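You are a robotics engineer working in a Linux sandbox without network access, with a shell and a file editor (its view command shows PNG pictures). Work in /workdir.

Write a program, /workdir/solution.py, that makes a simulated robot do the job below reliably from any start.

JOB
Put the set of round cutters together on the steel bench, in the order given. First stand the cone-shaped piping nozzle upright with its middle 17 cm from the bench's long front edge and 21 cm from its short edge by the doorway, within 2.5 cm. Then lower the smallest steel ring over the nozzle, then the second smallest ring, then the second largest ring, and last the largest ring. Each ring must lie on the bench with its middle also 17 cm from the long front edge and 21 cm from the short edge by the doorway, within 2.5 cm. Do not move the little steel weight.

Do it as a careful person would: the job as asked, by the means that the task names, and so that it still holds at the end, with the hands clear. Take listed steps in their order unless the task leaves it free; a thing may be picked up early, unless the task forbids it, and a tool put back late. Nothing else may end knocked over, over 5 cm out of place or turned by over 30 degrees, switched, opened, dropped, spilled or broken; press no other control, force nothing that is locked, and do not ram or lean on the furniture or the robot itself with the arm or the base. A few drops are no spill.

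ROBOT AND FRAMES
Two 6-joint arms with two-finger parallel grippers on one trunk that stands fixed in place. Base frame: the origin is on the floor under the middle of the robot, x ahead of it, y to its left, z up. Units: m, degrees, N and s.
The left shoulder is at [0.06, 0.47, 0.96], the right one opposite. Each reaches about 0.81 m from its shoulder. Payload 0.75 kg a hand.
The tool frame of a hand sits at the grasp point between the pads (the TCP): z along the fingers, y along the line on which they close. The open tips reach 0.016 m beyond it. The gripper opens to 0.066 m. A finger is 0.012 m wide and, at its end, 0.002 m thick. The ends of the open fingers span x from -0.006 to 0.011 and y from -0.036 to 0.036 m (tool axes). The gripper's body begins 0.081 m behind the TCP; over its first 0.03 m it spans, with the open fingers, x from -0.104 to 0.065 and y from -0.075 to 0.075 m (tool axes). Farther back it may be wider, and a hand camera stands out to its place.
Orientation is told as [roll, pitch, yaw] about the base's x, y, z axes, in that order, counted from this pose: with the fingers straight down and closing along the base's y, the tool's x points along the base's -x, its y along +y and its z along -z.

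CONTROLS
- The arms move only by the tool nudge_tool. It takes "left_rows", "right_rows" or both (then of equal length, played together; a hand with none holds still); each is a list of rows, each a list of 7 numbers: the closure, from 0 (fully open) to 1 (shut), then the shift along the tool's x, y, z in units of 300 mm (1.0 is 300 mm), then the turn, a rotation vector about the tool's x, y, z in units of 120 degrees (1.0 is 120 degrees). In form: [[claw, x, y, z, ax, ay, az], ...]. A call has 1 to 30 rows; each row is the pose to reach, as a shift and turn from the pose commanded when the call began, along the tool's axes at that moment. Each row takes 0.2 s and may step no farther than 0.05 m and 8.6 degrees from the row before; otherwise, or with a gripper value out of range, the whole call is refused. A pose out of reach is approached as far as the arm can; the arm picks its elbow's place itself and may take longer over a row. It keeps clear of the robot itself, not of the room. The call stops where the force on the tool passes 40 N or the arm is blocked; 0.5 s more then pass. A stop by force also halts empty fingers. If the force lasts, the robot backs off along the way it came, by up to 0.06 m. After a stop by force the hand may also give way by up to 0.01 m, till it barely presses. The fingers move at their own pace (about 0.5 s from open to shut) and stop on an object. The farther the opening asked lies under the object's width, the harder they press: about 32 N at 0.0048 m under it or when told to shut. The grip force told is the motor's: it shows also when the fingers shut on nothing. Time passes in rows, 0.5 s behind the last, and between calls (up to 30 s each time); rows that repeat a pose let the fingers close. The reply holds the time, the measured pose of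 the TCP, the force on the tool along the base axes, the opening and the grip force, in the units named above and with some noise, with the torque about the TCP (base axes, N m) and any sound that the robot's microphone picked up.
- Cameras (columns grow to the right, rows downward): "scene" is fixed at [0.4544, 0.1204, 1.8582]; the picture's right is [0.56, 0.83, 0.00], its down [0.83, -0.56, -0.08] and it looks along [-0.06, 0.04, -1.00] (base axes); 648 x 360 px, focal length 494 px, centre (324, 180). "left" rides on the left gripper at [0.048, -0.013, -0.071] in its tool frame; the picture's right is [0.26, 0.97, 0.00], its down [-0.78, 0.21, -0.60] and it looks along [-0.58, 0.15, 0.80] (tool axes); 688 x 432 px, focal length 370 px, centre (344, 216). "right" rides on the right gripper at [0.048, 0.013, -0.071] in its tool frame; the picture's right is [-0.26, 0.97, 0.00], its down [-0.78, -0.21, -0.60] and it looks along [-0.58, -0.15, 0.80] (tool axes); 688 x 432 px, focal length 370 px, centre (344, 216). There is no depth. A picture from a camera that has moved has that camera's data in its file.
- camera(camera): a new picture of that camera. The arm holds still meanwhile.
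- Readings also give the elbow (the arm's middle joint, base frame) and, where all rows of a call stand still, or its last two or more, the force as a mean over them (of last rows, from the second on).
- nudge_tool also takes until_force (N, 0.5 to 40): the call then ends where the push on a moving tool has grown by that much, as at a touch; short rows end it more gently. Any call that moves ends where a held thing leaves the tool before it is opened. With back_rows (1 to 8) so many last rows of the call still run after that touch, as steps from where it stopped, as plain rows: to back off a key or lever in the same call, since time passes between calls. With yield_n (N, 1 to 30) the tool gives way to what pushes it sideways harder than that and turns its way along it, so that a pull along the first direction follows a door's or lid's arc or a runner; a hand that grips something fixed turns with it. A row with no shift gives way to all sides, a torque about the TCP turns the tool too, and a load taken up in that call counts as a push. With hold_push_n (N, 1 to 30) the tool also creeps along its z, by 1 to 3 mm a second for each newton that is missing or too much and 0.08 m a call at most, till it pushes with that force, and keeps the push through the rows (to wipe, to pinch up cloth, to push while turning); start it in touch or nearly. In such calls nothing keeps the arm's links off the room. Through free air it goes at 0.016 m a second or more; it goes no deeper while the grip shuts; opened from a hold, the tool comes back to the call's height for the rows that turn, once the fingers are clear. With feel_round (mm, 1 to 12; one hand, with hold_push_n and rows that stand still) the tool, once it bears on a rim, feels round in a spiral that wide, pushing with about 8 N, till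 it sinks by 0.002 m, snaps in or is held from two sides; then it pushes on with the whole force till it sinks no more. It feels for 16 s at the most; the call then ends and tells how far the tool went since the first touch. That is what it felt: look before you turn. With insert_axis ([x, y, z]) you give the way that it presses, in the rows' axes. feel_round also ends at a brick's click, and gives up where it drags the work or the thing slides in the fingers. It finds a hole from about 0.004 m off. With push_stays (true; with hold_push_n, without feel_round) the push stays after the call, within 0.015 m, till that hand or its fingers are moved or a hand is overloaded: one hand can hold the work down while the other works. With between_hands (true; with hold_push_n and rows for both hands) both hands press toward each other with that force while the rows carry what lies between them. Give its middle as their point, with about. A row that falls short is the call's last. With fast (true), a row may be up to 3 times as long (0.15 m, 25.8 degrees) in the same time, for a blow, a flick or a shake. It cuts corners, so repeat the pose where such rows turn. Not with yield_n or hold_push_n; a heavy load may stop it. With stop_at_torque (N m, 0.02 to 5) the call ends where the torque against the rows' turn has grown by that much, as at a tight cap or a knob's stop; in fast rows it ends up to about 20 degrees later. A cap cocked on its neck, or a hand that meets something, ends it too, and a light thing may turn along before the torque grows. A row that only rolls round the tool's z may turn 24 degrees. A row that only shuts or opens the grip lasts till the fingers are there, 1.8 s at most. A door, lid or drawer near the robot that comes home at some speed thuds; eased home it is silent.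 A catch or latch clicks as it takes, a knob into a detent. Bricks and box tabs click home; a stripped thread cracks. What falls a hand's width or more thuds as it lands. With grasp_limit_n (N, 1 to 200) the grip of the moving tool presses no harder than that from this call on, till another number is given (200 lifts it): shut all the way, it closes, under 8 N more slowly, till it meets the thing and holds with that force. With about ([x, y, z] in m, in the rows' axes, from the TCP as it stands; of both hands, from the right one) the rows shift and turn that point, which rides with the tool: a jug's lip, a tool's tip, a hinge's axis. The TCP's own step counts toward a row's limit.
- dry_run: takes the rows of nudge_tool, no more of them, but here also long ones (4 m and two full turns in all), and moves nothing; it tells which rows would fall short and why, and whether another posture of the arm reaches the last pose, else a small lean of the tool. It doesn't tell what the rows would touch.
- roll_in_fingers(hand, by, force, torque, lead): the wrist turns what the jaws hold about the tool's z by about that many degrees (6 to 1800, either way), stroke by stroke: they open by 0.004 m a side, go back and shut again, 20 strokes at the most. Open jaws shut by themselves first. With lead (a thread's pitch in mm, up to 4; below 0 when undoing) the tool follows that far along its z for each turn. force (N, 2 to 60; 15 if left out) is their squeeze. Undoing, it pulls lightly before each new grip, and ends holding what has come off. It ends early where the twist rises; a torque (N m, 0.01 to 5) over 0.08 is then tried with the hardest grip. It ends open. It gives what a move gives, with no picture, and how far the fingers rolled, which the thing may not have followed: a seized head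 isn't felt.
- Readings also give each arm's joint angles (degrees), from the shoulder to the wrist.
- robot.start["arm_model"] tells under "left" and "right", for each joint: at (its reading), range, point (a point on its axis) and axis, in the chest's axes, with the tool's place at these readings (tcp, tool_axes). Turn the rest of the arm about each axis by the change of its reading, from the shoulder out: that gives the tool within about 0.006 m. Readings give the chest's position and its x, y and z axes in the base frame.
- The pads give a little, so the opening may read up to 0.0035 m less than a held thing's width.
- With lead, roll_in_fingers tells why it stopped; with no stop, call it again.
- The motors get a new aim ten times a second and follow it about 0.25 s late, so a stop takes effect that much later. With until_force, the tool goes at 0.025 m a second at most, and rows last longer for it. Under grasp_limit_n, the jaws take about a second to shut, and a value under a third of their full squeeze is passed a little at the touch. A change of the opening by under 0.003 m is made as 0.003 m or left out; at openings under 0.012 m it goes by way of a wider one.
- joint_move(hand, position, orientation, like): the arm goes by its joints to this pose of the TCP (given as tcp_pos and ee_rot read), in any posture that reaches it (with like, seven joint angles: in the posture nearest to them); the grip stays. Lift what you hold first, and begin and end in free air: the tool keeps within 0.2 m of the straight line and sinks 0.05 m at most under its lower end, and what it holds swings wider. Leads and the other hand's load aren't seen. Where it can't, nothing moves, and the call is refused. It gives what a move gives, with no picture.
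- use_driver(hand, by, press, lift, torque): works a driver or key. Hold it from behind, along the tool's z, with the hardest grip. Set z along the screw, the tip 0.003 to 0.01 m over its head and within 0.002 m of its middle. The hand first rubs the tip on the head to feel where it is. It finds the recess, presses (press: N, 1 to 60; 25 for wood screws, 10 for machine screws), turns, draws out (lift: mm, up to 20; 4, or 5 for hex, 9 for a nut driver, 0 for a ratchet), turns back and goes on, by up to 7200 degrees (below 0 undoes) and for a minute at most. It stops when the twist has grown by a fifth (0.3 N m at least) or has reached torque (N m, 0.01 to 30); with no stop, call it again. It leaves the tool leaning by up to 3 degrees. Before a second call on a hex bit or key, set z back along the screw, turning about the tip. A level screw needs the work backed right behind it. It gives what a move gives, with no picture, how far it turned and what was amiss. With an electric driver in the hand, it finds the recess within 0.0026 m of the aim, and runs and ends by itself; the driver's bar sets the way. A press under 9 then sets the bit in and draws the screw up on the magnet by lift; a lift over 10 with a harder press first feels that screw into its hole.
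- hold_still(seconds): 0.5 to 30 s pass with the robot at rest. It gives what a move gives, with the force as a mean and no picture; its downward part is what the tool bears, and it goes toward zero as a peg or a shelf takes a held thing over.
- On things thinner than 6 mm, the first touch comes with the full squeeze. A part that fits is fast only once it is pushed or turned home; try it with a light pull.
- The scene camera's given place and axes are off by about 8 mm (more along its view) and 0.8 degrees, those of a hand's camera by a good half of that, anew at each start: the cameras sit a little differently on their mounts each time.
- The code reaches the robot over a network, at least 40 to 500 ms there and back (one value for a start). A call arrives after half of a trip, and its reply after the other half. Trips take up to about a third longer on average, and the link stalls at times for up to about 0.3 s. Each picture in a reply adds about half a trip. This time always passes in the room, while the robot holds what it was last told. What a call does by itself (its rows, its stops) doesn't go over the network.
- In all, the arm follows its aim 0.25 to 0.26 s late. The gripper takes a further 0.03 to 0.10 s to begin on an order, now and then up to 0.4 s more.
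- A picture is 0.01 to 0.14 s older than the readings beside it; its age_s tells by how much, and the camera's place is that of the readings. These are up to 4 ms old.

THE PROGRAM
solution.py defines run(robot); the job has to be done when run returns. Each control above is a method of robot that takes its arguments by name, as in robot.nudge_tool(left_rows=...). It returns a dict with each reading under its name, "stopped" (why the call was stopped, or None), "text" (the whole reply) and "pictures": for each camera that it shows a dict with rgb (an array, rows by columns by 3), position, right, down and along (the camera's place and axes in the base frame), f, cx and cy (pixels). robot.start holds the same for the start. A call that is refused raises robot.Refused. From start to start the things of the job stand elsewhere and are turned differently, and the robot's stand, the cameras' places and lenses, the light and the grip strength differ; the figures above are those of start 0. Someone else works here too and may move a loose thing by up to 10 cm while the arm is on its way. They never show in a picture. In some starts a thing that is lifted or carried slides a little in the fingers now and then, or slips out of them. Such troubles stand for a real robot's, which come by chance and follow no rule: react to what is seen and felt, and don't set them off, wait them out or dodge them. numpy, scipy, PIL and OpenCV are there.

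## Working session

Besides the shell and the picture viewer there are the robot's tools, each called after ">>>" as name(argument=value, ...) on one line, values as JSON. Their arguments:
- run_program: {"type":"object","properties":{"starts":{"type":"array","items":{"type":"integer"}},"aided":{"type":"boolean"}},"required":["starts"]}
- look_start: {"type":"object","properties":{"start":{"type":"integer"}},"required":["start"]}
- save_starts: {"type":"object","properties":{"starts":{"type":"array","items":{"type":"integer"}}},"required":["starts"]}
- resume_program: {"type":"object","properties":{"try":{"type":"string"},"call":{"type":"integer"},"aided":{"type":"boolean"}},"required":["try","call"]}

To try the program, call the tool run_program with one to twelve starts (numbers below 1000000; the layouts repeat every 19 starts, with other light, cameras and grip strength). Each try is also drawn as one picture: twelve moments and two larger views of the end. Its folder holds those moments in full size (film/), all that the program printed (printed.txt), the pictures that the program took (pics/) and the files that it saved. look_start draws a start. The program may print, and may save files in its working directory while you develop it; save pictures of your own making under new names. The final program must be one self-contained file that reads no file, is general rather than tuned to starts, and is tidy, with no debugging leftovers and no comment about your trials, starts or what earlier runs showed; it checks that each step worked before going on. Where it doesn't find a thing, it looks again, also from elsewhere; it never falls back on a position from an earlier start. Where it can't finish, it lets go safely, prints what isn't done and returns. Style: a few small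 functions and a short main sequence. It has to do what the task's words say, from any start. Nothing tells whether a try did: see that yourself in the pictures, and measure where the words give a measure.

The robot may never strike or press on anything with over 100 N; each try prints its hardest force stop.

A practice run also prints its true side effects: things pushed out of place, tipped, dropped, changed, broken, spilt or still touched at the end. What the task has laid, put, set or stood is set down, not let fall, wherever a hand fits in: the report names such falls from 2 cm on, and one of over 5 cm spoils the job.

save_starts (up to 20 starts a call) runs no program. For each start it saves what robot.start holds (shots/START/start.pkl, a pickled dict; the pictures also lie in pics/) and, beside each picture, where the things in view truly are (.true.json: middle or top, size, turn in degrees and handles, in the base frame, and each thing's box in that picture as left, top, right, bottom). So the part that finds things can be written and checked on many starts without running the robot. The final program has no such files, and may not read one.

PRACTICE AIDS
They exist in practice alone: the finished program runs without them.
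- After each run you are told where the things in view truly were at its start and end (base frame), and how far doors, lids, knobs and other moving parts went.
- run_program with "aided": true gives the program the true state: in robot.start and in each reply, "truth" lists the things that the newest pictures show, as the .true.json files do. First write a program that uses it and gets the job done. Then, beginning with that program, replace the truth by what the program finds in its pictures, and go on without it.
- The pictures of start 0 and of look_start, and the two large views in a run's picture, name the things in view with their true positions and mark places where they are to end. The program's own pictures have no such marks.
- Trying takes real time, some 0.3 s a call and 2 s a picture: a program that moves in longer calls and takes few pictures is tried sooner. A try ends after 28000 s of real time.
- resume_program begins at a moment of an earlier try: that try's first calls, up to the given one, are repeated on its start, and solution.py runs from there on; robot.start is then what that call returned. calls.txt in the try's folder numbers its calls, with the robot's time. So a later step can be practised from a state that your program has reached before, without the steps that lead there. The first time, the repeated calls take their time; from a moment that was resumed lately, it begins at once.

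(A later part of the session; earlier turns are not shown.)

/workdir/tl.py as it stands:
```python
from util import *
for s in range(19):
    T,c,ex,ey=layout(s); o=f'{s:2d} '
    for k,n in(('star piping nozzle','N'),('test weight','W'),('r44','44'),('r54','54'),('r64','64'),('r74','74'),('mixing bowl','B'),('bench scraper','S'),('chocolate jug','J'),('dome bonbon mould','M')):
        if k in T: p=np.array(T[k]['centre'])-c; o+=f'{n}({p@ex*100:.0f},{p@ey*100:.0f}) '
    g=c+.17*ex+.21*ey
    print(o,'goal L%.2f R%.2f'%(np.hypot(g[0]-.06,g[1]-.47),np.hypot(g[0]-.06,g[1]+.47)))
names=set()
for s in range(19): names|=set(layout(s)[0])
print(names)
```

```bash
cd /workdir && cat src/e_plan.py src/f_job.py exp/debug.py
```

```text
# ---------------------------------------------------------------- planning

def is_wide(shape):
    """Rings too wide for the hand are pinched by their wall."""
    return 2 * shape.radius > Arm.SPAN - 0.006


def gape(shape):
    """How far the fingers open to take a shape."""
    return 0.028 if is_wide(shape) else min(Arm.SPAN, 2 * shape.radius + 0.018)


def hold_of(shape, tilt, side):
    """The pose of a gripped thing in the tool's axes."""
    axes = upright(0, tilt)
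    tips = [0, side * (shape.radius - shape.wall / 2), shape.height - 0.009] if is_wide(shape) else 0.016 * UP
    return Pose(tips - axes @ [0.0055, 0, 0.016], axes).inverse()


def holding(hold, place, axes):
    """The tool pose, near these axes, that has a held thing upright at a place."""
    axes = turn(np.clip(righting(axes @ hold.axes), -0.2, 0.2)) @ axes
    return Pose(place - axes @ hold.place, axes)


def hover(place, axes):
    """A tool pose from which the hand's camera sees a thing well."""
    return Pose(place + 0.02 * UP, axes) @ Pose([0.012, 0, -0.09])


def clearance(tool, opening, points):
    """How near the hand comes to any of the points, or its body to the bench."""
    parts = np.array(Arm.BODY + sum((Fingers(opening).both(part) for part in Fingers.BOXES), []))
    local = tool.local(points)[:, None]
    gaps = np.maximum(np.maximum(parts.min(1) - local, local - parts.max(1)), 0)
    return min(np.linalg.norm(gaps, axis=2).min(), tool.carry(parts[:len(Arm.BODY)])[..., 2].min() - BENCH_Z - 0.008)


def strain(arm, shape, place, tilt, side, swing, obstacles):
    """How awkward it is to hold a shape at a place in this way."""
    axes = upright(arm.heading(place) + swing, tilt)
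    pose = holding(hold_of(shape, tilt, side), place, axes)
    ease = min(arm.ease(each.moved(arm.offset)) for each in (pose.moved(0.05 * UP), aloft(pose), aloft(hover(place, axes))))
    if ease < 0:
        return np.inf
    room = min(clearance(pose, gape(shape), obstacles), clearance(hover(place, axes), Arm.SPAN, obstacles) - 0.012)
    return 6 * max(0, 1 - ease) ** 2 + 12 * max(0, 1 - room / 0.016) ** 2 + (tilt / 40) ** 2 + (swing / 90) ** 2


def stances(arms, shape, place, obstacles):
    """For each arm, tilt and side: the least strain at a place, and the swing of the hand that gives it."""
    return {(arm, tilt, side): min((strain(arm, shape, place, tilt, side, swing, obstacles), swing) for swing in range(-75, 76, 15))
            for arm in arms for tilt in range(0, 56, 5) for side in ((1, -1) if is_wide(shape) else (0,))}


class Plan:
    """The easiest way to carry a shape between two places in one grip."""

    def __init__(self, shape, start, taking, end, putting):
        self.shape, self.start, self.end = shape, start, end
        way = min(taking, key=lambda way: taking[way][0] + putting[way][0])
        self.arm, tilt, side = way
        self.strain, self.hold = taking[way][0] + putting[way][0], hold_of(shape, tilt, side)
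        self.taking = upright(self.arm.heading(start) + taking[way][1], tilt)
        self.putting = upright(self.arm.heading(end) + putting[way][1], tilt)


def plan_move(arms, survey, shape, start, aside=False):
    """A plan that takes a thing to the nest, or to a free place if it is to go aside or has to change grips there."""
    taking = stances(arms, shape, start, survey.obstacles(start))
    putting = stances(arms, shape, survey.nest, survey.obstacles(start, survey.nest))
    direct = Plan(shape, start, taking, survey.nest, putting)
    choices = [] if aside else [(direct.strain, direct)]
    for spot in survey.free if aside or direct.strain > 6 else []:
        there = stances(arms, shape, spot, survey.obstacles(start))
        first = Plan(shape, start, taking, spot, there)
        choices.append((first.strain + Plan(shape, spot, there, survey.nest, putting).strain + 2, first))
    cost, plan = min(choices, key=lambda choice: choice[0], default=(np.inf, None))
    if cost == np.inf:
        raise Trouble(f'the {shape.name} is out of reach')
    return plan


# ---------------------------------------------------------------- handling

# How far off a guess may be: metres along x, y and z, and degrees about x and y.
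ROUGH, CLOSE, HELD = [0.016, 0.016, 0.009, 3, 3], [0.003, 0.003, 0.003, 1.5, 1.5], [0.003, 0.003, 0.003, 3, 3]
CARRY, OVER_TIP = 0.04, NOZZLE.height + 0.012


def sight(view, shape, guess, doubt):
    """The pose of a shape near a guess, or None if the picture does not show it there."""
    seen = find(view, shape, guess, [*doubt, 20 if shape is NOZZLE else 0.01])
    return seen.pose if seen.support > (0.38 if shape is NOZZLE else 0.42) and seen.share > 0.15 else None


def inspect(arm, shape, place, axes):
    """Hover by a place from the survey and find the shape there, from two sides if need be."""
    for shift in ([0, 0, 0], [0.01, 0.025, -0.025]):
        arm.travel(hover(place + arm.offset, axes) @ Pose(shift))
        view = arm.look()
        pose = sight(view, shape, Pose(place + arm.offset), ROUGH)
        if pose and (shape is not NOZZLE or not is_weight(view, pose)):
            return view, pose
    return None, None


def is_weight(view, pose):
    nozzle, weight = (find(view, shape, pose, [0.004, 0.004, 0.004, 1, 1, 5]) for shape in (NOZZLE, WEIGHT))
    return weight.support > nozzle.support


def read_nest(arm, placed, place, axes):
    """Look at the things that were put together; tells their group, its pose, and those that are not there."""
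    view, outer = inspect(arm, placed[-1], place, axes)
    if outer is None:
        return None, None, placed[-1:]
    found = {}
    for shape in placed[::-1]:
        pose = sight(view, shape, view.screens[-1][1], [0.003, 0.003, 0.0005, 0.1, 0.1]) if found else outer
        if pose:
            found[shape] = outer.inverse() @ pose
            view.screens.append((shape, pose))
    outer = arm.level_by(outer)
    arm.offset = outer.place - place
    return Group(list(found.items())), outer, [shape for shape in placed if shape not in found]


class Carry:
    """One thing on its way in one hand."""

    def __init__(self, plan):
        self.plan, self.arm, self.shape, self.hold = plan, plan.arm, plan.shape, plan.hold
        self.origin = None

    @property
    def pose(self):
        return self.arm.tool @ self.hold

    def at(self, place, height, axes):
        return holding(self.hold, place + height * UP, axes)

    def take(self, pose):
        """Grip the thing that was seen at a pose, and lift it."""
        arm, axes = self.arm, self.plan.taking
        arm.grip(gape(self.shape))
        arm.settle(self.at(pose.place, 0, axes) @ Pose([0, 0, -0.03]), within=0.003)
        pose = sight(arm.look(), self.shape, pose, CLOSE)
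        if pose is None:
            raise Trouble(f'the {self.shape.name} is no longer where it was')
        pose = arm.level_by(pose)
        arm.offset = pose.place - self.plan.start
        arm.settle(self.at(pose.place, 0, axes))
        self.origin = pose.place
        arm.grip(0)
        self.hold = arm.tool.inverse() @ pose
        arm.move(self.at(pose.place, CARRY, axes), pace=0.015)
        self.check()

    def check(self):
        """See how the thing sits in the fingers; tells the picture."""
        view = self.arm.look()
        pose = sight(view, self.shape, self.pose, HELD)
        if pose is None:
            raise Trouble(f'the {self.shape.name} is not seen in the hand')
        self.hold = self.arm.tool.inverse() @ pose
        view.screens.append((self.shape, pose))
        return view

    def set_down(self, place, axes):
        """Carry the thing to a place and stand it on the bench."""
        self.arm.move(self.at(place, CARRY, axes))
        self.check()
        self.arm.settle(self.at(place, 0.01, axes), within=0.002)
        self.touch_down(place, axes)

    def touch_down(self, place, axes):
        for _ in range(8):
            level = self.pose.place[2]
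            self.arm.move(self.at(place, level - place[2] - 0.005, axes), pace=0.005)
            if level - self.pose.place[2] < 0.002:
                return
        raise Trouble(f'the {self.shape.name} finds no support')

    def lower_over(self, group, nest):
        """Carry a ring over the nozzle's tip, centre it on the nest, and lower it."""
        arm, axes, inner = self.arm, self.plan.putting, group.parts[0][0]
        short = nest.place + 0.06 * unit(self.origin - nest.place)
        arm.move(self.at(short, CARRY, axes))
        self.check()
        arm.settle(self.at(short, OVER_TIP, axes), within=0.003)
        arm.move(self.at(nest.place, OVER_TIP, axes), self.at(nest.place, 0.038, axes), pace=0.015)
        for _ in range(5):
            nest = sight(self.check(), group, nest, CLOSE)
            if nest is None:
                raise Trouble('the nest is not seen under the ring')
            top = nest.carry([0, 0, inner.height])
            middle = top - inner.height * UP
            if apart(self.pose.place, top) < 0.0012 and self.pose.place[2] - middle[2] < 0.04:
                break
            arm.settle(self.at(middle, 0.036, axes), within=0.001)
        arm.settle(self.at(middle, 0.012, axes), within=0.002, pace=0.006)
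        if not is_wide(self.shape):
            self.touch_down(middle, axes)

    def put_back(self):
        """Stand the thing where it came from, if the fingers still have it."""
        if self.arm.read('opening') > 0.0008:
            height = OVER_TIP + self.origin[2] - self.pose.place[2]
            self.arm.move(self.arm.tool.moved(height * UP), self.at(self.origin, OVER_TIP, self.plan.taking),
                          self.at(self.origin, 0.02, self.plan.taking), pace=0.015)
            self.touch_down(self.origin, self.plan.taking)

    def let_go(self):
        self.arm.grip(0.014 if is_wide(self.shape) and self.pose.place[2] > self.origin[2] + 0.006 else gape(self.shape))
        self.arm.move(self.arm.tool @ Pose([0, 0, -0.04]), pace=0.015)
        self.arm.grip(Arm.SPAN)


# ---------------------------------------------------------------- the job

class Job:
    def __init__(self, robot):
        self.robot, self.corner, self.placed = robot, None, []
        self.arms = [Arm(robot, side) for side in ('left', 'right')]
        self.misses, self.slack = [], 0.008
        for arm in self.arms:
            arm.calibrate(robot.start['pictures'][arm.side])

    def survey(self):
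        """Park the arms and look at the bench from above."""
        for arm in self.arms:
            arm.park()
        view = View(self.robot.camera(camera='scene')['pictures']['scene'])
        for link in self.arms[0].links() + self.arms[1].links():
            view.block(link, 2)
        if self.corner is None:
            self.corner = find_corner(view, np.array(list(Overhead(view).rings(RINGS).values())))
        return Survey(view, self.corner, self.placed)

    def check_nest(self, arm, place, axes):
        """See that all that was placed still lies together; tells the group and its pose."""
        group, pose, missing = read_nest(arm, self.placed, place, axes)
        if missing:
            del self.placed[self.placed.index(missing[0]):]
            raise Trouble(f'the {missing[0].name} is not in the nest')
        return group, pose

    def step(self):
        """Do the next thing that is to do; tells whether the job is done."""
        survey = self.survey()
        if self.placed == [NOZZLE] and apart(survey.nest, survey.goal) > self.slack:
            self.placed, self.slack = [], self.slack + 0.002
            raise Trouble('the nozzle stands off its place')
        if self.placed == ORDER:
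            self.check_nest(self.last.arm, survey.nest, self.last.putting)
            return True
        shape = ORDER[len(self.placed)]
        places = sorted(survey.places_of(shape), key=lambda place: sum(apart(place, miss) < 0.015 for miss in self.misses))
        if not places:
            raise Trouble(f'the {shape.name} is not seen')
        plan = self.last = plan_move(self.arms, survey, shape, places[0])
        nests = plan.end is survey.nest
        nest = self.check_nest(plan.arm, survey.nest, plan.putting) if nests and self.placed else None
        _, pose = inspect(plan.arm, shape, plan.start, plan.taking)
        if pose is None:
            self.misses.append(plan.start)
            raise Trouble(f'the {shape.name} is not where it seemed to be')
        carry = Carry(plan)
        try:
            carry.take(plan.arm.level_by(pose))
            if nest:
                carry.lower_over(*nest)
            else:
                carry.set_down(plan.end + plan.arm.offset, plan.putting)
        except Trouble:
            if carry.origin is not None:
                carry.put_back()
            raise
        finally:
            if carry.origin is not None:
                carry.let_go()
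        self.placed += [shape] * nests
        return False


def run(robot):
    job = Job(robot)
    for _ in range(10):
        try:
            if job.step():
                break
        except Trouble as trouble:
            print(f'Trouble: {trouble}.')
    for arm in job.arms:
        arm.park()
    print('Placed:', [shape.name for shape in job.placed])


# ---- development only
import pickle, time, sys
np.set_printoptions(precision=1,suppress=True,linewidth=200)
_S=dict(joints=[],n=0,log=[],t=time.time(),truth={})
_find,_send,_move,_look,_run,_survey,_plan=find,Arm.send,Arm.move,Arm.look,run,Job.survey,plan_move
def _nm(s): return getattr(s,'name',type(s).__name__)
def find(view,shape,guess,doubt,tries=8):
    r=_find(view,shape,guess,doubt,tries)
    if hasattr(view,'n'):
        g=guess.gap_to(r.pose)
        print(f'   pic{view.n} {_nm(shape)} sup {r.support:.2f} share {r.share:.2f} d',g[:3]*1000,np.degrees(g[3:]),'by',sys._getframe(2).f_code.co_name)
        P=lambda p:(p.place,p.axes)
        _S['log'][view.n]['fits'].append(dict(shape=[(_nm(s),P(a)) for s,a in shape.parts] if isinstance(shape,Group) else _nm(shape),guess=P(guess),doubt=doubt,pose=P(r.pose),support=r.support,screens=[(_nm(s),P(a)) for s,a in view.screens],by=sys._getframe(2).f_code.co_name))
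    return r
def _note(reading):
    for o in reading.get('truth') or []:
        _S['truth']['r%d'%round(max(o['size'][:2])*1000) if o['name']=='pastry ring' else o['name']]=o
def look(self):
    v=_look(self); v.n=len(_S['log']); _S['n']+=1
    _S['log'].append(dict(rgb=cv2.imencode('.png',v.rgb)[1],camera=(v.camera.place,v.camera.axes),f=v.focal,centre=v.centre,tool=(self.tool.place,self.tool.axes),opening=float(self.read('opening')),side=self.side,fits=[],truth=_S.get('last'),call=_S['n']))
    return v
def send(self,aims):
    _S['n']+=1
    try: _send(self,aims)
    except Trouble: print('   STOP',self.reading['text'][:400]); raise
    _note(self.reading)
def move(self,*poses,**k):
    q0=self.joints; o0=self.solve(self.aim,q0)
    _move(self,*poses,**k); q=self.joints
    _S['joints'].append(dict(side=self.side,q0=q0,o0=o0,q=q,o=self.solve(self.aim,q),w=self.solve(poses[-1]@self.twist.inverse(),q),n=len(poses),by=sys._getframe(1).f_code.co_name,reach=apart(poses[-1].place,self.shoulder),claw=self.claw,F=self.read('wrist_force')))
    g=poses[-1].gap_to(self.tool); R=turn(UP*np.radians(self.heading(poses[-1].place)))
    f=sys._getframe(1); by=f.f_code.co_name+('<'+f.f_back.f_code.co_name if f.f_code.co_name in('settle','travel') else '')
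    print(f" #{_S['n']} {self.side[0]} {by} z{(poses[-1].place[2]-BENCH_Z)*1000:.0f} err",g[:3]@R*1000,'F',(self.read('wrist_force')@R).round(),'o%.1f'%(self.read('opening')*1000))
def _surv(self):
    if _S['n']==2:
        for a in self.arms: a.park(); print('empty',a.grip(0),a.grip(0),a.grip(1))
    _S['n']+=1; s=_survey(self)
    print('SURVEY goal',s.goal[:2]*1000,'nest off',(s.nest-s.goal)[:2]*1000,{r.name[:2]:(p[:2]*1000).round().astype(int).tolist() for r,p in s.rings.items()},[(p[:2]*1000).round().astype(int).tolist() for p in s.small],'t',int(time.time()-_S['t']))
    return s
def plan_move(*a,**k):
    p=_plan(*a,**k); print('PLAN',p.shape.name,p.arm.side,'tilt %.0f strain %.1f'%(np.degrees(np.arccos(-p.taking[2,2])),p.strain),p.start[:2]*1000,p.end[:2]*1000,'offset',p.arm.offset*1000,'twist',np.degrees(turn_between(np.eye(3),p.arm.twist.axes))); return p
Arm.send,Arm.move,Arm.look,Job.survey=send,move,look,_surv
def run(robot):
    _S['n']=2
    cam=robot.camera
    class R:
        def __getattr__(self,k): return getattr(robot0,k)
        def camera(self,**k):
            r=cam(**k); _S['last']=r.get('truth'); _note(r); return r
    robot0,robot=robot,R()
    try: _run(robot)
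    finally:
        pickle.dump(_S['log'],open('data.pkl','wb')); pickle.dump(_S['joints'],open('joints.pkl','wb'));  print('real',int(time.time()-_S['t']))
```

```bash
cd /workdir && cat vw.py util.py tp.py && ls runs runs/* | head -80 && python tl.py
```

```text
import sys,glob,pickle
from util import *
exec(''.join(open(f).read() for f in sorted(glob.glob('src/[a-f]_*.py'))))
SH={s.name:s for s in ORDER+[WEIGHT,BOWL]}
def shp(x): return SH[x] if isinstance(x,str) else Group([(SH[n],Pose(*p)) for n,p in x])
def view_of(d):
    pl,ax=d['camera']; v=View(dict(position=pl,right=ax[:,0],down=ax[:,1],along=ax[:,2],f=d['f'],cx=d['centre'][0]+.5,cy=d['centre'][1]+.5,rgb=cv2.imdecode(d['rgb'],1)))
    for f in Fingers(d['opening']).both(Fingers.SOLID): v.block(Pose(*d['tool']).carry(f),4)
    return v
def overlay(d,v=None,fits=None):
    v=v or view_of(d); im=v.rgb.copy()
    for k,f in enumerate(fits or d['fits']):
        v.screens=[(SH[n],Pose(*p)) for n,p in f['screens']]
        pts,px,n,w,vis=v.trace(shp(f['shape']),Pose(*f['pose']))
        for p,q in zip(px,vis): cv2.circle(im,tuple(int(x) for x in p+.5),1,[(0,255,0),(0,255,255),(255,255,0),(255,0,255),(255,255,255)][k%5] if q else (255,0,0),-1)
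    return im
def log(run): return pickle.load(open(glob.glob(f'runs/*{run}/data.pkl')[-1],'rb'))
if __name__=='__main__':
    L=log(sys.argv[1]); ims=[]
    for a in sys.argv[2:]:
        d=L[int(a.rstrip('r'))]; im=view_of(d).rgb.copy() if a.endswith('r') else overlay(d); cv2.putText(im,a,(5,20),0,.7,(255,255,0),2); ims.append(im)
    while len(ims)%2: ims.append(ims[0]*0)
    save('pics/a.png',np.vstack([np.hstack(ims[i:i+2]) for i in range(0,len(ims),2)]))
import json,pickle,numpy as np,cv2
from PIL import Image
def load(path):
    d=json.load(open(path+'.json')); d={k:(np.array(v) if isinstance(v,list) else v) for k,v in d.items()}
    d['rgb']=np.array(Image.open(path+'.png').convert('RGB')); return d
def start(s): return pickle.load(open(f'shots/{s}/start.pkl','rb'))
def truth(s):
    T={}
    for c in ['left','right','scene']:
        for o in json.load(open(f'shots/{s}/pics/000_{c}.true.json'))['things']:
            n=o['name']
            if n=='pastry ring': n='r%d'%round(o['size'][0]*1000)
            T[n]=o
    return T
def proj(p,X):
    d=np.asarray(X)-p['position']; z=d@p['along']
    return np.stack([p['cx']+p['f']*(d@p['right'])/z,p['cy']+p['f']*(d@p['down'])/z],-1)
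def back(p,uv,z):
    uv=np.asarray(uv,float); r=p['along']+((uv[...,0:1]-p['cx'])*p['right']+(uv[...,1:2]-p['cy'])*p['down'])/p['f']
    return p['position']+r*((z-p['position'][2])/r[...,2:3])
def save(path,im,s=1):
    if s!=1: im=cv2.resize(im,None,fx=s,fy=s,interpolation=cv2.INTER_CUBIC)
    Image.fromarray(im).save(path)
def top(p,x0,x1,y0,y1,z,res):
    xs=np.arange(x1,x0,-res); ys=np.arange(y1,y0,-res)
    X=np.stack(np.meshgrid(xs,ys,indexing='ij')+(np.full((len(xs),len(ys)),z),),-1)
    uv=(proj(p,X)-0.5).astype(np.float32)
    return cv2.remap(p['rgb'],uv[...,0],uv[...,1],cv2.INTER_CUBIC)
def corner_of(b):
    a=np.radians(b['yaw']); ex=np.array([np.cos(a),np.sin(a)]); ey=np.array([-ex[1],ex[0]])
    c=np.array(b['top'][:2])-.4*ex-.77*ey; return c,ey,ex
CORN={0:(.212,.141,-45),1:(.212,.141,-45),2:(.25,.1,-90),3:(.177,.176,-45),4:(.25,.1,-90),5:(.318,-.106,-45),6:(.3,.15,-90),7:(.177,.106,-45),8:(.212,.141,-45),9:(.2,-.05,-90),10:(.248,.106,-45),11:(.283,.071,-45),12:(.212,.141,-45),13:(.2,-.1,-90),14:(.3,.15,-90),15:(.3,.05,0),16:(.283,.141,-45),17:(.248,.106,-45),18:(.283,.141,-45)}
def layout(s):
    T={}
    for k in range(s%19,60,19): T.update(truth(k))
    x,y,a=CORN[s%19]; a=np.radians(a); ex=np.array([np.cos(a),np.sin(a),0]); ey=np.array([-ex[1],ex[0],0]); c=np.array([x,y,.9])
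    return T,c,ex,ey
import sys,time,glob,types
from util import *
exec(''.join(open(f).read() for f in sorted(glob.glob('src/[a-e]_*.py'))))
class Rb: pass
def one(s):
    rb=Rb(); rb.start=start(s); arms=[Arm(rb,h) for h in('left','right')]
    T,c,ex,ey=layout(s); P=lambda k:np.r_[T[k]['centre'][:2],.9]
    pl={NOZZLE:P('star piping nozzle'),**{r:P('r'+r.name[:2]) for r in RINGS}}
    ex_=[(BOWL,c+ex*(np.array(P('r64')-c)@ex+.16)+ey*.39)]+([(NOZZLE,P('test weight'))] if 'test weight' in T else [])
    S=Survey.__new__(Survey); S.goal=S.nest=c+.17*ex+.21*ey; out=f'{s:2d} '; t=time.time()
    for shp in ORDER:
        for k in range(2):
            S.things=list(pl.items())+ex_
            S.free=[p for p in (c+ex*x+ey*y for x in np.arange(.055,.4,.03) for y in np.arange(.055,.45,.03)) if .08<apart(p,S.goal)<.22 and all(apart(p,q)>sh.radius+.05 for sh,q in S.things)]
            p=plan_move(arms,S,shp,pl[shp]); 
            def d(place,axes,obs):
                pose=holding(p.hold,place,axes); sw=(np.degrees(np.arctan2(-axes[1,0],-axes[0,0]))-p.arm.heading(place))
                return '%+.0f e%.1f c%.0f'%(sw,p.arm.ease(pose.moved(.05*UP)),1000*clearance(pose,gape(shp),obs))
            out+='| %s %s t%.0f %.1f [%s][%s]%s '%(shp.name[:2],p.arm.side[0],np.degrees(np.arccos(-p.taking[2,2])),p.strain,d(p.start,p.taking,S.obstacles(p.start)),d(p.end,p.putting,S.obstacles(p.start,p.end)),'' if p.end is S.nest else ' STAGE')
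            pl[shp]=p.end
            if p.end is S.nest: break
    return out+'%.0fs'%(time.time()-t)
if __name__=='__main__':
    from multiprocessing import Pool
    with Pool(2) as p:
        for o in p.imap(one,[int(a) for a in sys.argv[1:]] or range(19)): print(o,flush=True)
runs:
002_start1
003_start0
004_start0
005_start0
005_start14
005_start5
006_start0
009_start13
009_start14
009_start2
009_start23
009_start42
009_start43
009_start44
009_start47
009_start49
009_start5
009_start52
009_start6
010_start0
011_start0
011_start19
012_start0
012_start19
013_start0
013_start19
014_start0
015_start1
015_start11
015_start4
015_start9

runs/002_start1:
pics

runs/003_start0:
calls.txt
film
film.png
pics
printed.txt
solution.py

runs/004_start0:
calls.txt
data.pkl
film
film.png
pics
printed.txt
solution.py

runs/005_start0:
calls.txt
data.pkl
film
film.png
pics
printed.txt
solution.py

runs/005_start14:
calls.txt
data.pkl
film
film.png
pics
printed.txt
solution.py

runs/005_start5:
calls.txt
data.pkl
film
film.png
pics
printed.txt
solution.py

 0 N(13,35) W(20,45) 44(25,38) 54(18,13) 64(26,14) 74(21,6) S(37,18)  goal L0.52 R0.77
 1 N(9,34) W(15,47) 44(21,27) 54(10,14) 64(20,12) 74(18,3) S(33,20)  goal L0.52 R0.77
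 2 N(2,35) W(18,45) 44(23,38) 54(13,12) 64(25,12) 74(19,5) B(41,39) S(36,18) M(56,19)  goal L0.67 R0.57
 3 N(9,39) W(19,45) 44(24,21) 54(16,13) 64(26,12) 74(21,3) S(37,18)  goal L0.47 R0.78
 4 N(8,33) W(21,45) 44(25,38) 54(16,12) 64(28,12) 74(22,5) B(44,39) S(38,18) M(59,19)  goal L0.67 R0.57
 5 N(11,41) 44(17,28) 54(9,15) 64(18,12) 74(12,6) S(28,18)  goal L0.76 R0.66
 6 N(13,29) 44(25,22) 54(18,13) 64(27,12) 74(21,5) B(43,39) S(38,18) M(58,19)  goal L0.67 R0.64
 7 N(14,44) W(18,45) 44(24,24) 54(13,12) 64(25,12) 74(19,6) S(36,18)  goal L0.51 R0.72
 8 N(7,28) W(12,45) 44(19,33) 54(7,12) 64(19,12) 74(13,6) B(35,39) S(29,18)  goal L0.52 R0.77
 9 N(10,34) 44(16,39) 54(9,14) 64(19,12) 74(12,3) B(35,39) S(29,18) M(50,19)  goal L0.77 R0.43
10 N(8,40) 44(27,25) 54(19,14) 64(28,12) 74(22,5) S(39,18)  goal L0.57 R0.76
11 N(4,30) W(12,45) 44(18,34) 54(9,14) 64(19,12) 74(13,3) S(30,18)  goal L0.62 R0.75
12 N(16,28) W(20,45) 44(25,30) 54(14,14) 64(27,12) 74(21,6) S(38,18)  goal L0.52 R0.77
13 N(5,27) W(12,45) 44(17,28) 54(9,14) 64(19,12) 74(13,5) B(35,39) S(30,18) M(50,19)  goal L0.82 R0.40
14 N(5,39) 44(27,36) 54(16,14) 64(26,12) 74(22,3) B(42,39) S(37,18) M(57,19)  goal L0.67 R0.64
15 N(11,42) W(21,45) 44(29,38) 54(16,12) 64(28,12) 74(22,5) B(44,39) S(39,18)  goal L0.46 R0.84
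16 N(5,32) W(11,45) 44(18,32) 54(5,14) 64(18,12) 74(12,6) S(29,18)  goal L0.58 R0.81
17 N(7,28) W(12,45) 44(16,38) 54(9,13) 64(19,12) 74(14,3) S(29,18)  goal L0.57 R0.76
18 N(9,34) W(15,43) 44(19,33) 54(10,12) 64(22,10) 74(16,3) S(33,16)  goal L0.58 R0.81
{'main bench', 'r54', 'test weight', 'rubber spatula', 'mixing bowl', 'dome bonbon mould', 'r44', 'r64', 'turner', 'pastry brush', 'star piping nozzle', 'r74', 'bench scraper'}
```

View /workdir/start0/pics/000_scene.png

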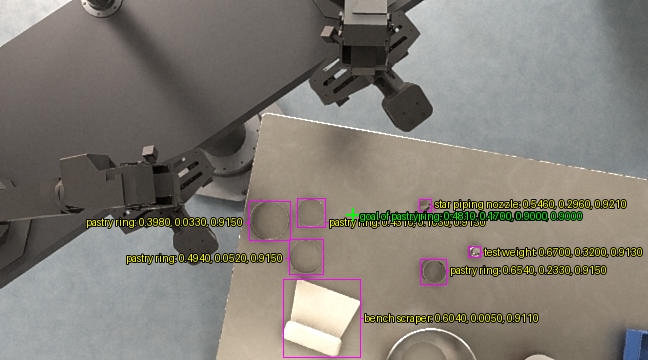

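```bash
cd /workdir && grep -n "PLAN\|lower_over\|Trouble\|STOP" runs/014_start0/printed.txt | cut -c1-170 | head -90
```

```text
2:PLAN nozzle left tilt 10 strain 0.1 [544. 294.] [484.4 166.6] offset [0. 0. 0.] twist [0. 0. 0.]
23:PLAN 44 mm ring left tilt 35 strain 1.7 [652. 234.] [490. 166.] offset [-1.1  1.1  6.3] twist [-2.1  1.5  0.4]
32:Trouble: the 44 mm ring is no longer where it was.
35:PLAN 44 mm ring left tilt 55 strain 8.9 [742. 230.] [490. 166.] offset [3.2 6.  7. ] twist [-1.6  1.7 -0. ]
48:Trouble: something is in the way of the left hand.
51:PLAN 44 mm ring left tilt 55 strain 8.3 [742. 230.] [490. 166.] offset [-0.8  5.4  1. ] twist [-1.6  0.2  0. ]
64: #60 l lower_over z76 err [-1.1 -1.6  5.6] F [21.  4. -4.] o42.3
66: #62 l settle<lower_over z90 err [-4.1  1.1 -5.5] F [-0. -2. -9.] o42.3
67: #63 l settle<lower_over z90 err [2.  1.5 2.8] F [-3. -0. -8.] o42.3
68: #64 l settle<lower_over z92 err [ 1.3 -0.1  1.1] F [17.  6. -2.] o42.3
70:   pic15 Group sup 0.61 share 0.26 d [-3.2 -1.8  0.2] [ 0.8 -1.   0. ] by lower_over
71: #66 l settle<lower_over z86 err [-0.4  0.3  0.9] F [18.  6. -3.] o42.3
73:   pic16 Group sup 0.58 share 0.23 d [0.3 0.  0.7] [ 0.5 -0.5  0. ] by lower_over
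74: #68 l settle<lower_over z51 err [0.3 0.6 1.8] F [2. 1. 6.] o42.3
82:PLAN 54 mm ring left tilt 15 strain 0.6 [432. 104.] [490. 168.] offset [-0.4  5.7  0.5] twist [-2.   0.5  0.6]
93: #89 l lower_over z76 err [-0.1  2.   4.9] F [ 8.  1. -7.] o50.8
95: #91 l settle<lower_over z91 err [-1.1 -0.3 -1. ] F [ -1.   0. -10.] o50.8
96: #92 l settle<lower_over z90 err [-0.4 -0.6  1.4] F [-19.  -0.  -6.] o50.8
98:   pic22 Group sup 0.68 share 0.29 d [-0.2  0.3 -3.1] [ 0.2 -1.1  0. ] by lower_over
99: #94 l settle<lower_over z69 err [0.6 0.4 0.1] F [ 3. -1.  6.] o50.8
101:   pic23 Group sup 0.66 share 0.31 d [-0.7 -0.1  1.2] [-0.8  3.4  0. ] by lower_over
102: #96 l settle<lower_over z46 err [0.8 0.7 0.8] F [3. 0. 7.] o50.4
109:PLAN 64 mm ring left tilt 25 strain 0.9 [496.  52.] [490. 168.] offset [-3.1  1.2  4.8] twist [-0.4  3.2  0.1]
124: #119 l lower_over z79 err [-1.6 -1.2 -1.4] F [26. -1.  3.] o3.7
126: #121 l settle<lower_over z93 err [-1.8  0.  -2.4] F [-2. -0. -9.] o3.7
127: #122 l settle<lower_over z95 err [ 0.7  1.2 -0.4] F [23. -1.  2.] o3.5
129:   pic29 Group sup 0.00 share 0.00 d [0. 0. 0.] [0. 0. 0.] by lower_over
131:Trouble: the nest is not seen under the ring.
134:Trouble: the 64 mm ring is not seen.
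136:Trouble: the 64 mm ring is not seen.
138:Trouble: the 64 mm ring is not seen.
140:Trouble: the 64 mm ring is not seen.
```

```bash
cd /workdir && python vw.py 014_start0 15 22 29 29r 28 27
```

```text
(no output)
```

View /workdir/pics/a.png

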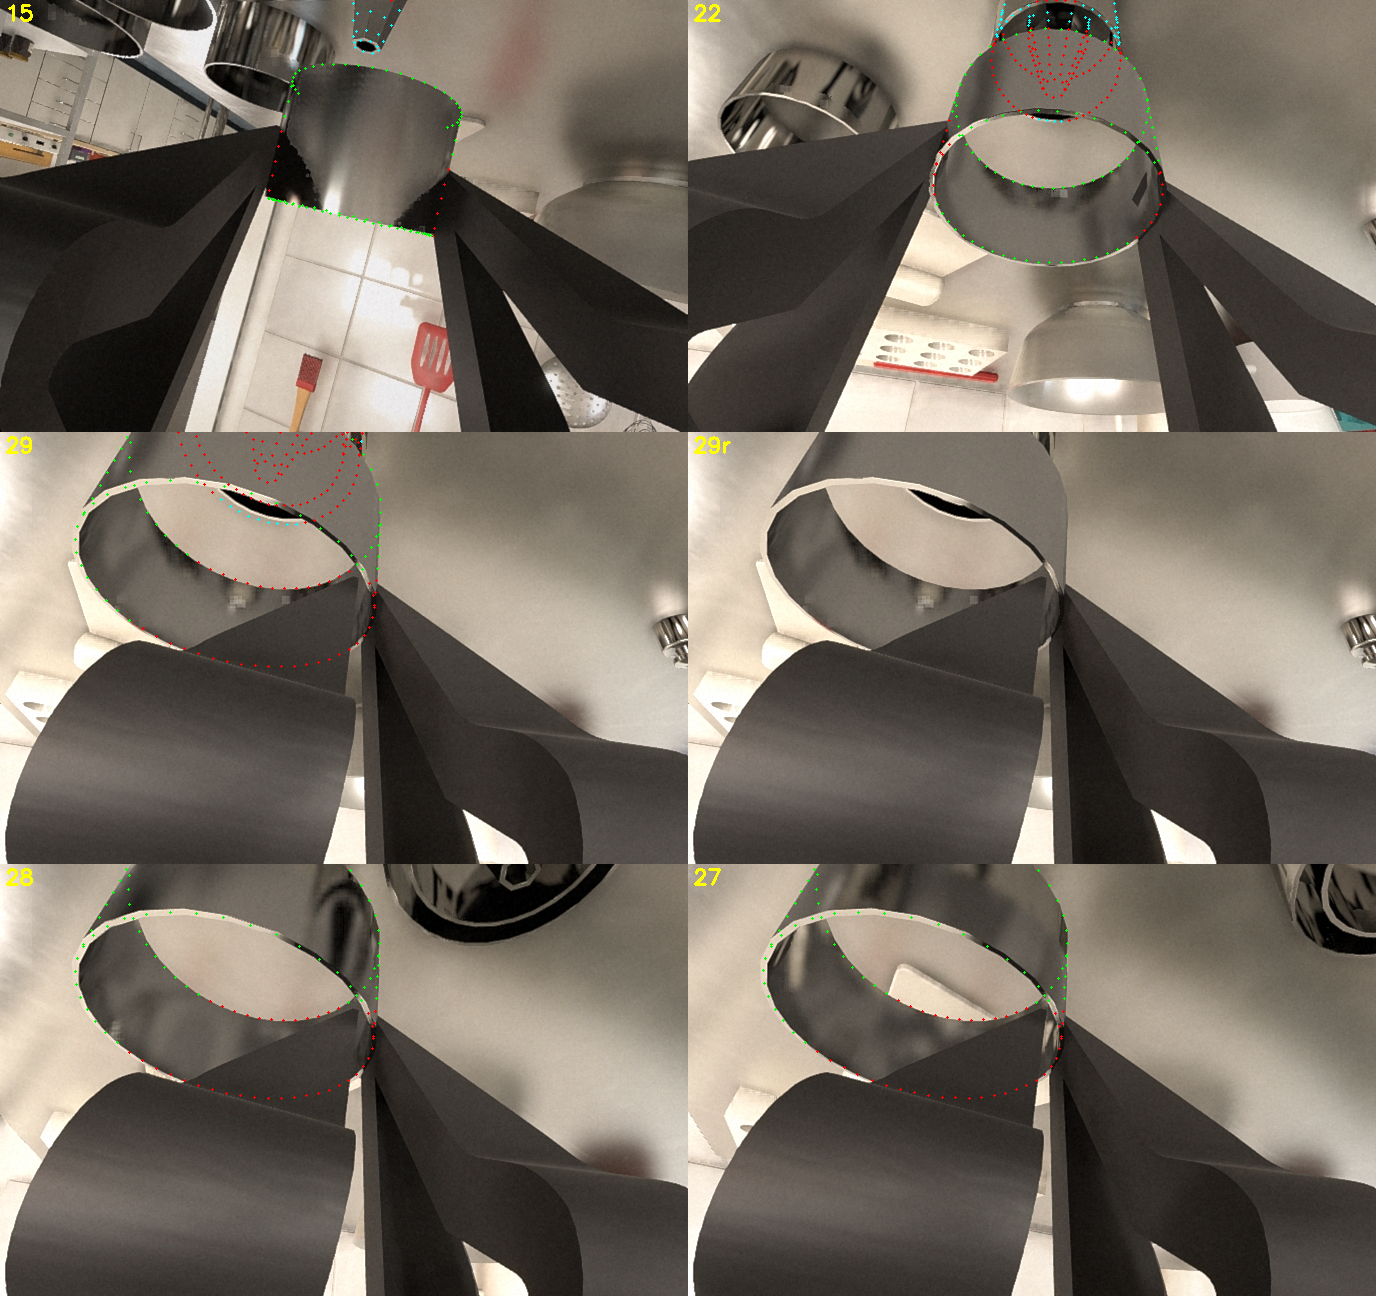

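```bash
cd /workdir && for s in 9 11 1 4; do echo "== $s"; grep -n -B2 -A1 "STOP" runs/015_start$s/printed.txt | cut -c1-210; grep -c PLAN runs/015_start$s/printed.txt; done; grep -n "PLAN\|Trouble" runs/015_start9/printed.txt runs/015_start11/printed.txt | cut -c14-130
```

```text
== 9
34- #40 r take z71 err [-0.8 -1.  -2.7] F [ -3.   1. -10.] o42.0
35-   pic7 44 mm ring sup 0.68 share 0.75 d [ 1.2 -0.7 -1.2] [-0.8 -0.1  0. ] by check
36:   STOP clock: 86.8
37-left_tcp_pos: [0.2414, 0.4512, 1.0865]
--
252- #237 r lower_over z65 err [ 1.  -1.6  4.5] F [-20.   0.  -6.] o1.9
253-   pic50 74 mm ring sup 0.62 share 0.32 d [-1.4  2.2 -6.3] [ 3.1  2.1 -0. ] by check
254:   STOP clock: 415.1
255-left_tcp_pos: [0.2414, 0.4512, 1.0866]
--
281- #253 r settle<take z46 err [2.2 0.5 0.5] F [ 1. -1.  6.] o28.1
282-   pic53 74 mm ring sup 0.76 share 0.33 d [-1.2  4.2 -5.1] [-1.7 -0.4 -0. ] by take
283:   STOP clock: 446.1
284-left_tcp_pos: [0.2414, 0.4512, 1.0866]
10
== 11
134- #135 l settle<take z30 err [ 1.6 -0.7  0.8] F [-15.  -0.   1.] o66.0
135- #136 l settle<take z30 err [1.  0.4 1.6] F [19. -1. -3.] o66.0
136:   STOP clock: 277.4
137-left_tcp_pos: [0.4431, 0.1108, 0.972]
--
165- #156 l settle<take z30 err [0.3 0.5 4.4] F [1. 1. 4.] o66.0
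166- #157 l settle<take z30 err [ 0.1 -0.8  3.9] F [-1. -0.  4.] o66.0
167:   STOP clock: 320.9
168-left_tcp_pos: [0.4529, 0.1461, 0.9841]
10
== 1
10
== 4
4
t9/printed.txt:4:PLAN nozzle right tilt 15 strain 0.5 [ 534. -170.] [ 410.8 -236.2] offset [0. 0. 0.] twist [0. 0. 0.
t9/printed.txt:23:PLAN 44 mm ring right tilt 20 strain 1.7 [ 594. -230.] [ 414. -236.] offset [-0.4 10.4  1.5] twist 
t9/printed.txt:49:Trouble: the right arm stopped: stopped in row 15 (right hand): the held thing left the tool; the c
t9/printed.txt:52:PLAN 44 mm ring right tilt 0 strain 0.0 [ 468. -238.] [ 412. -236.] offset [ 0.7 10.2 -0.9] twist [
t9/printed.txt:61:Trouble: the 44 mm ring is no longer where it was.
t9/printed.txt:64:PLAN 44 mm ring right tilt 10 strain 0.5 [ 516. -264.] [ 412. -236.] offset [-0.1 11.9  5.6] twist 
t9/printed.txt:96:PLAN 54 mm ring right tilt 0 strain 0.0 [ 340. -150.] [ 412. -234.] offset [-0.9 12.8  0.4] twist [
t9/printed.txt:136:PLAN 64 mm ring right tilt 0 strain 0.0 [ 330. -246.] [ 414. -236.] offset [ 2.2 11.   1.8] twist 
t9/printed.txt:162:Trouble: the nest is not seen under the ring.
t9/printed.txt:165:PLAN 64 mm ring right tilt 0 strain 0.0 [ 320. -252.] [ 414. -236.] offset [-6.9  8.3 -1.3] twist 
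t9/printed.txt:193:Trouble: the nest is not seen under the ring.
t9/printed.txt:196:PLAN 64 mm ring right tilt 0 strain 0.0 [ 332. -246.] [ 452. -228.] offset [ 3.9 16.2 -2.4] twist 
t9/printed.txt:236:PLAN 74 mm ring right tilt 0 strain 0.0 [ 244. -182.] [ 452. -230.] offset [-9.   9.2 -1.8] twist 
t9/printed.txt:267:Trouble: the right arm stopped: stopped in row 4 (right hand): the held thing left the tool; the c
t9/printed.txt:270:PLAN 74 mm ring right tilt 0 strain 0.1 [ 456. -228.] [ 414. -220.] offset [-11.1   6.5   0.8] twi
t9/printed.txt:295:Trouble: the right arm stopped: stopped in row 5 (right hand): the force on the tool passed its li
t11/printed.txt:4:PLAN nozzle left tilt 30 strain 1.2 [520. 256.] [553.3 101.3] offset [0. 0. 0.] twist [0. 0. 0.]
t11/printed.txt:23:PLAN 44 mm ring left tilt 40 strain 2.1 [652. 190.] [554. 102.] offset [-2.9 -3.  -1.4] twist [ 1.
t11/printed.txt:69:PLAN 54 mm ring left tilt 35 strain 1.6 [446. 110.] [566.  94.] offset [-0.2 -5.  -3.3] twist [ 1.
t11/printed.txt:96:Trouble: the nest is not seen under the ring.
t11/printed.txt:99:PLAN 54 mm ring left tilt 35 strain 1.6 [446. 110.] [566.  94.] offset [-0.2 -2.5 -2.4] twist [ 1.
t11/printed.txt:123:Trouble: the nest is not seen under the ring.
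t11/printed.txt:126:PLAN 54 mm ring left tilt 35 strain 1.6 [446. 108.] [566.  94.] offset [ 0.7 -2.5 -2.7] twist [ 0
t11/printed.txt:149:Trouble: the left arm stopped: stopped in row 5 (left hand): the held thing left the tool; the co
t11/printed.txt:152:PLAN 54 mm ring left tilt 35 strain 1.6 [456. 146.] [566.  94.] offset [ 0.3 -1.1 -2.5] twist [ 0
t11/printed.txt:180:Trouble: the left arm stopped: stopped in row 5 (left hand): the held thing left the tool; the co
t11/printed.txt:183:PLAN 54 mm ring left tilt 35 strain 1.6 [448. 180.] [566.  94.] offset [ 0.6 -2.2 -2.4] twist [ 0
t11/printed.txt:222:PLAN 64 mm ring left tilt 35 strain 1.7 [502.  24.] [568.  90.] offset [ 0.2 -2.9 -2.6] twist [ 0
t11/printed.txt:249:Trouble: the nest is not seen under the ring.
t11/printed.txt:252:PLAN 64 mm ring left tilt 35 strain 1.6 [490.  42.] [566.  90.] offset [ 1.8 -0.  -0.6] twist [ 1
t11/printed.txt:278:Trouble: the nest is not seen under the ring.
t11/printed.txt:281:PLAN 64 mm ring left tilt 35 strain 1.7 [516.  36.] [568.  92.] offset [ 0.5 -1.1 -1.8] twist [ 1
t11/printed.txt:309:Trouble: something is in the way of the left hand.
```

```bash
cd /workdir && for s in 9 11; do echo "== $s"; grep -v "^left_\|^right_\|^chest" runs/015_start$s/printed.txt | grep -B9 -A9 "STOP" | cut -c1-150; grep "Trouble.*stopped" runs/015_start$s/printed.txt | cut -c1-400; done
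```

```text
== 9
   pic4 weight sup 0.39 share 1.00 d [ 1.5  0.3 -4.1] [ 2.  -1.2  0.7] by is_weight
 #32 r travel<inspect z104 err [-3.9 -0.5 -0.4] F [ 3. -0.  6.] o65.7
   pic5 44 mm ring sup 0.61 share 1.00 d [ 3.3 -1.9 -7.3] [ 2.   3.4 -0. ] by inspect
 #35 r settle<take z60 err [-2.9 -0.4 -5. ] F [-25.   2.  -5.] o61.7
 #36 r settle<take z60 err [ 0.5 -0.5 -4.2] F [-17.   1.  -1.] o61.7
   pic6 44 mm ring sup 0.66 share 0.93 d [0.2 2.  0.5] [-0.3  0.4 -0. ] by take
 #38 r settle<take z32 err [ 1.  -0.5 -0.7] F [-21.  -0.  -1.] o61.7
 #40 r take z71 err [-0.8 -1.  -2.7] F [ -3.   1. -10.] o42.0
   pic7 44 mm ring sup 0.68 share 0.75 d [ 1.2 -0.7 -1.2] [-0.8 -0.1  0. ] by check
   STOP clock: 86.8
 #44 r let_go z117 err [-1.8 -1.8  9.1] F [ -1.  -1. -10.] o61.3
Trouble: the right arm stopped: stopped in row 15 (right hand): the held thing left the tool; the commanded pose is now the measured one.
 #47 r travel<park z190 err [-0.5  0.6  5.8] F [9. 2. 6.] o65.9
SURVEY goal [ 410.8 -236.2] nest off [1.2 0.2] {'54': [340, -150], '44': [468, -238], '64': [330, -248], '74': [234, -186]} [[648, -184]] t 308
PLAN 44 mm ring right tilt 0 strain 0.0 [ 468. -238.] [ 412. -236.] offset [ 0.7 10.2 -0.9] twist [ 2.5 -1.4 -0.8]
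 #48 r travel<inspect z109 err [-2.   0.6  8.4] F [ 4. -1.  8.] o65.9
   pic8 nozzle sup 0.65 share 1.00 d [ 0.3 -0.3  6.5] [-1.  -0.5  2.2] by inspect
   pic8 nozzle sup 0.66 share 1.00 d [-0.1 -0.1  0.9] [ 0.1 -0.3  0.2] by is_weight
   pic8 weight sup 0.41 share 1.00 d [-1.3  0.3  4.8] [-0.5  0.2 -0.6] by is_weight
--
   pic48 74 mm ring sup 0.68 share 0.55 d [0.9 0.2 1.5] [-1.5  0.5  0. ] by take
 #230 r settle<take z38 err [1.6 1.  3.7] F [3. 0. 6.] o27.5
 #231 r settle<take z38 err [ 0.8 -1.2  1.7] F [ 4. -0.  6.] o27.5
 #232 r settle<take z38 err [ 0.6 -1.2  1.3] F [-2. -1.  3.] o27.5
 #233 r settle<take z38 err [-1.2  0.5  1.3] F [-12.  -0.  -2.] o27.5
 #235 r take z79 err [-0.1 -1.9  6.4] F [ -2.  -1. -10.] o1.9
   pic49 74 mm ring sup 0.57 share 0.33 d [-2.5  1.5 -2. ] [ 3.9 -0.7 -0. ] by check
 #237 r lower_over z65 err [ 1.  -1.6  4.5] F [-20.   0.  -6.] o1.9
   pic50 74 mm ring sup 0.62 share 0.32 d [-1.4  2.2 -6.3] [ 3.1  2.1 -0. ] by check
   STOP clock: 415.1
 #241 r let_go z126 err [ 0.1 -0.3  2. ] F [-14.  -1. -10.] o14.1
Trouble: the right arm stopped: stopped in row 4 (right hand): the held thing left the tool; the commanded pose is now the measured one.
 #244 r travel<park z190 err [-1.2  2.7  4.7] F [9. 1. 6.] o65.9
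SURVEY goal [ 410.8 -236.2] nest off [ 3.2 16.2] {'74': [456, -228]} [[648, -184], [370, -214], [370, -242]] t 1616
PLAN 74 mm ring right tilt 0 strain 0.1 [ 456. -228.] [ 414. -220.] offset [-11.1   6.5   0.8] twist [ 1.4 -1.4 -0.8]
 #245 r travel<inspect z111 err [ 1.5 -3.5  4.6] F [ 1. -1.  5.] o65.9
   pic51 64 mm ring sup 0.68 share 1.00 d [57.7 -4.6  0.7] [ 2.  2. -0.] by inspect
   pic51 54 mm ring sup 0.65 share 0.72 d [-1.2  1.1 -0.1] [-0.  0.  0.] by read_nest
   pic51 44 mm ring sup 0.63 share 0.68 d [-1.8  0.3  0.3] [-0. -0. -0.] by read_nest
   pic51 nozzle sup 0.56 share 0.86 d [6.1 5.8 0.2] [-0.   0.  12.6] by read_nest
 #247 r travel<inspect z114 err [2.5 0.1 7.7] F [29. -1.  9.] o65.9
   pic52 74 mm ring sup 0.83 share 0.48 d [-41.8  15.9 -24.6] [-0.   0.8 -0. ] by inspect
 #250 r settle<take z46 err [-0.2 -1.5 10. ] F [ 6. -1.  7.] o27.9
 #251 r settle<take z46 err [2.6 1.3 4.8] F [-24.   1.  -6.] o27.9
 #252 r settle<take z46 err [2.8 0.4 3.6] F [7. 0. 7.] o27.9
 #253 r settle<take z46 err [2.2 0.5 0.5] F [ 1. -1.  6.] o28.1
   pic53 74 mm ring sup 0.76 share 0.33 d [-1.2  4.2 -5.1] [-1.7 -0.4 -0. ] by take
   STOP clock: 446.1
Trouble: the right arm stopped: stopped in row 5 (right hand): the force on the tool passed its limit at 40 N (the readings are from after the stop); 
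 #256 r travel<park z190 err [-4.3 -1.5  7.3] F [9. 0. 7.] o27.9
Placed: ['nozzle', '44 mm ring', '54 mm ring', '64 mm ring']
real 1727
Trouble: the right arm stopped: stopped in row 15 (right hand): the held thing left the tool; the commanded pose is now the measured one.
Trouble: the right arm stopped: stopped in row 4 (right hand): the held thing left the tool; the commanded pose is now the measured one.
Trouble: the right arm stopped: stopped in row 5 (right hand): the force on the tool passed its limit at 40 N (the readings are from after the stop); the commanded pose is now the measured one.
== 11
 #128 l travel<inspect z84 err [-0.4  1.8 -0.2] F [-17.  -1.  -1.] o66.0
   pic27 44 mm ring sup 0.74 share 1.00 d [-5.2 -0.4  0. ] [-0.4  0.   0. ] by inspect
   pic27 nozzle sup 0.66 share 0.38 d [-5.   2.8 -0.3] [-0.  -0.   9.7] by read_nest
 #130 l travel<inspect z84 err [-1.6  0.7 -0.1] F [-11.   0.   1.] o66.0
   pic28 54 mm ring sup 0.73 share 1.00 d [4.4 1.9 0.3] [ 0.5 -0.2 -0. ] by inspect
 #133 l settle<take z54 err [-0.9 -0.5 -1.2] F [-14.  -0.   0.] o66.0
   pic29 54 mm ring sup 0.74 share 1.00 d [ 0.4  0.1 -0.1] [-0.1  0.3  0. ] by take
 #135 l settle<take z30 err [ 1.6 -0.7  0.8] F [-15.  -0.   1.] o66.0
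 #136 l settle<take z30 err [1.  0.4 1.6] F [19. -1. -3.] o66.0
   STOP clock: 277.4
 #140 l let_go z105 err [ 2.2 -0.1 13.5] F [18. -1. -1.] o66.0
Trouble: the left arm stopped: stopped in row 5 (left hand): the held thing left the tool; the commanded pose is now the measured one.
 #143 l travel<park z190 err [-5.3  1.  -0.3] F [ 9. -0.  6.] o66.0
SURVEY goal [553.3 101.3] nest off [12.7 -7.3] {'54': [456, 146], '64': [502, 24], '74': [400, 4]} [[792, -134], [686, 312], [790, -198], [790, -68]] 
PLAN 54 mm ring left tilt 35 strain 1.6 [456. 146.] [566.  94.] offset [ 0.3 -1.1 -2.5] twist [ 0.9 -0.8 -0.5]
 #144 l travel<inspect z84 err [-1.4 -7.9  6.3] F [-16.  -0.  -2.] o66.0
   pic30 44 mm ring sup 0.77 share 1.00 d [-4.3 -2.7 -1.1] [0.1 0.8 0. ] by inspect
   pic30 nozzle sup 0.65 share 0.38 d [-4.6  2.6 -0.2] [ 0.  -0.   5.3] by read_nest
 #146 l travel<inspect z84 err [-0.7  1.1  9.2] F [-13.  -1.  -1.] o66.0
--
 #149 l settle<take z55 err [0.5 2.  5.2] F [-14.  -1.   0.] o66.0
 #150 l settle<take z55 err [0.7 2.1 5.4] F [-13.   1.  -2.] o66.0
 #151 l settle<take z55 err [ 0.7 -0.9  5.3] F [-0.  0.  4.] o66.0
 #152 l settle<take z55 err [ 0.2 -0.4  4.9] F [-3. -0.  3.] o66.0
   pic32 54 mm ring sup 0.73 share 0.93 d [ 0.4 -0.  -0.4] [0.1 0.  0. ] by take
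 #154 l settle<take z30 err [0.2 0.3 4.2] F [-13.   1.   2.] o66.0
 #155 l settle<take z30 err [2.  0.3 6.4] F [-15.  -0.  -2.] o66.0
 #156 l settle<take z30 err [0.3 0.5 4.4] F [1. 1. 4.] o66.0
 #157 l settle<take z30 err [ 0.1 -0.8  3.9] F [-1. -0.  4.] o66.0
   STOP clock: 320.9
 #161 l let_go z116 err [-0.9  0.3 10.8] F [17.  1. -1.] o66.0
Trouble: the left arm stopped: stopped in row 5 (left hand): the held thing left the tool; the commanded pose is now the measured one.
 #164 l travel<park z190 err [-4.3  1.   4.3] F [10. -1.  4.] o66.0
SURVEY goal [553.3 101.3] nest off [12.7 -7.3] {'54': [448, 180], '74': [400, 4], '64': [502, 24]} [[792, -134], [686, 312], [790, -198], [790, -68]] 
PLAN 54 mm ring left tilt 35 strain 1.6 [448. 180.] [566.  94.] offset [ 0.6 -2.2 -2.4] twist [ 0.8 -0.9 -0.4]
 #165 l travel<inspect z84 err [ 0.9 -8.1  5.9] F [-18.  -1.  -2.] o66.0
   pic33 44 mm ring sup 0.77 share 1.00 d [-3.2 -2.5 -3.1] [0.8 1.4 0. ] by inspect
   pic33 nozzle sup 0.66 share 0.44 d [-4.1  1.5 -0.2] [-0.   0.  17.4] by read_nest
 #167 l travel<inspect z83 err [-0.1  0.6 10.3] F [-8.  2.  2.] o66.0
Trouble: the left arm stopped: stopped in row 5 (left hand): the held thing left the tool; the commanded pose is now the measured one.
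Trouble: the left arm stopped: stopped in row 5 (left hand): the held thing left the tool; the commanded pose is now the measured one.
```

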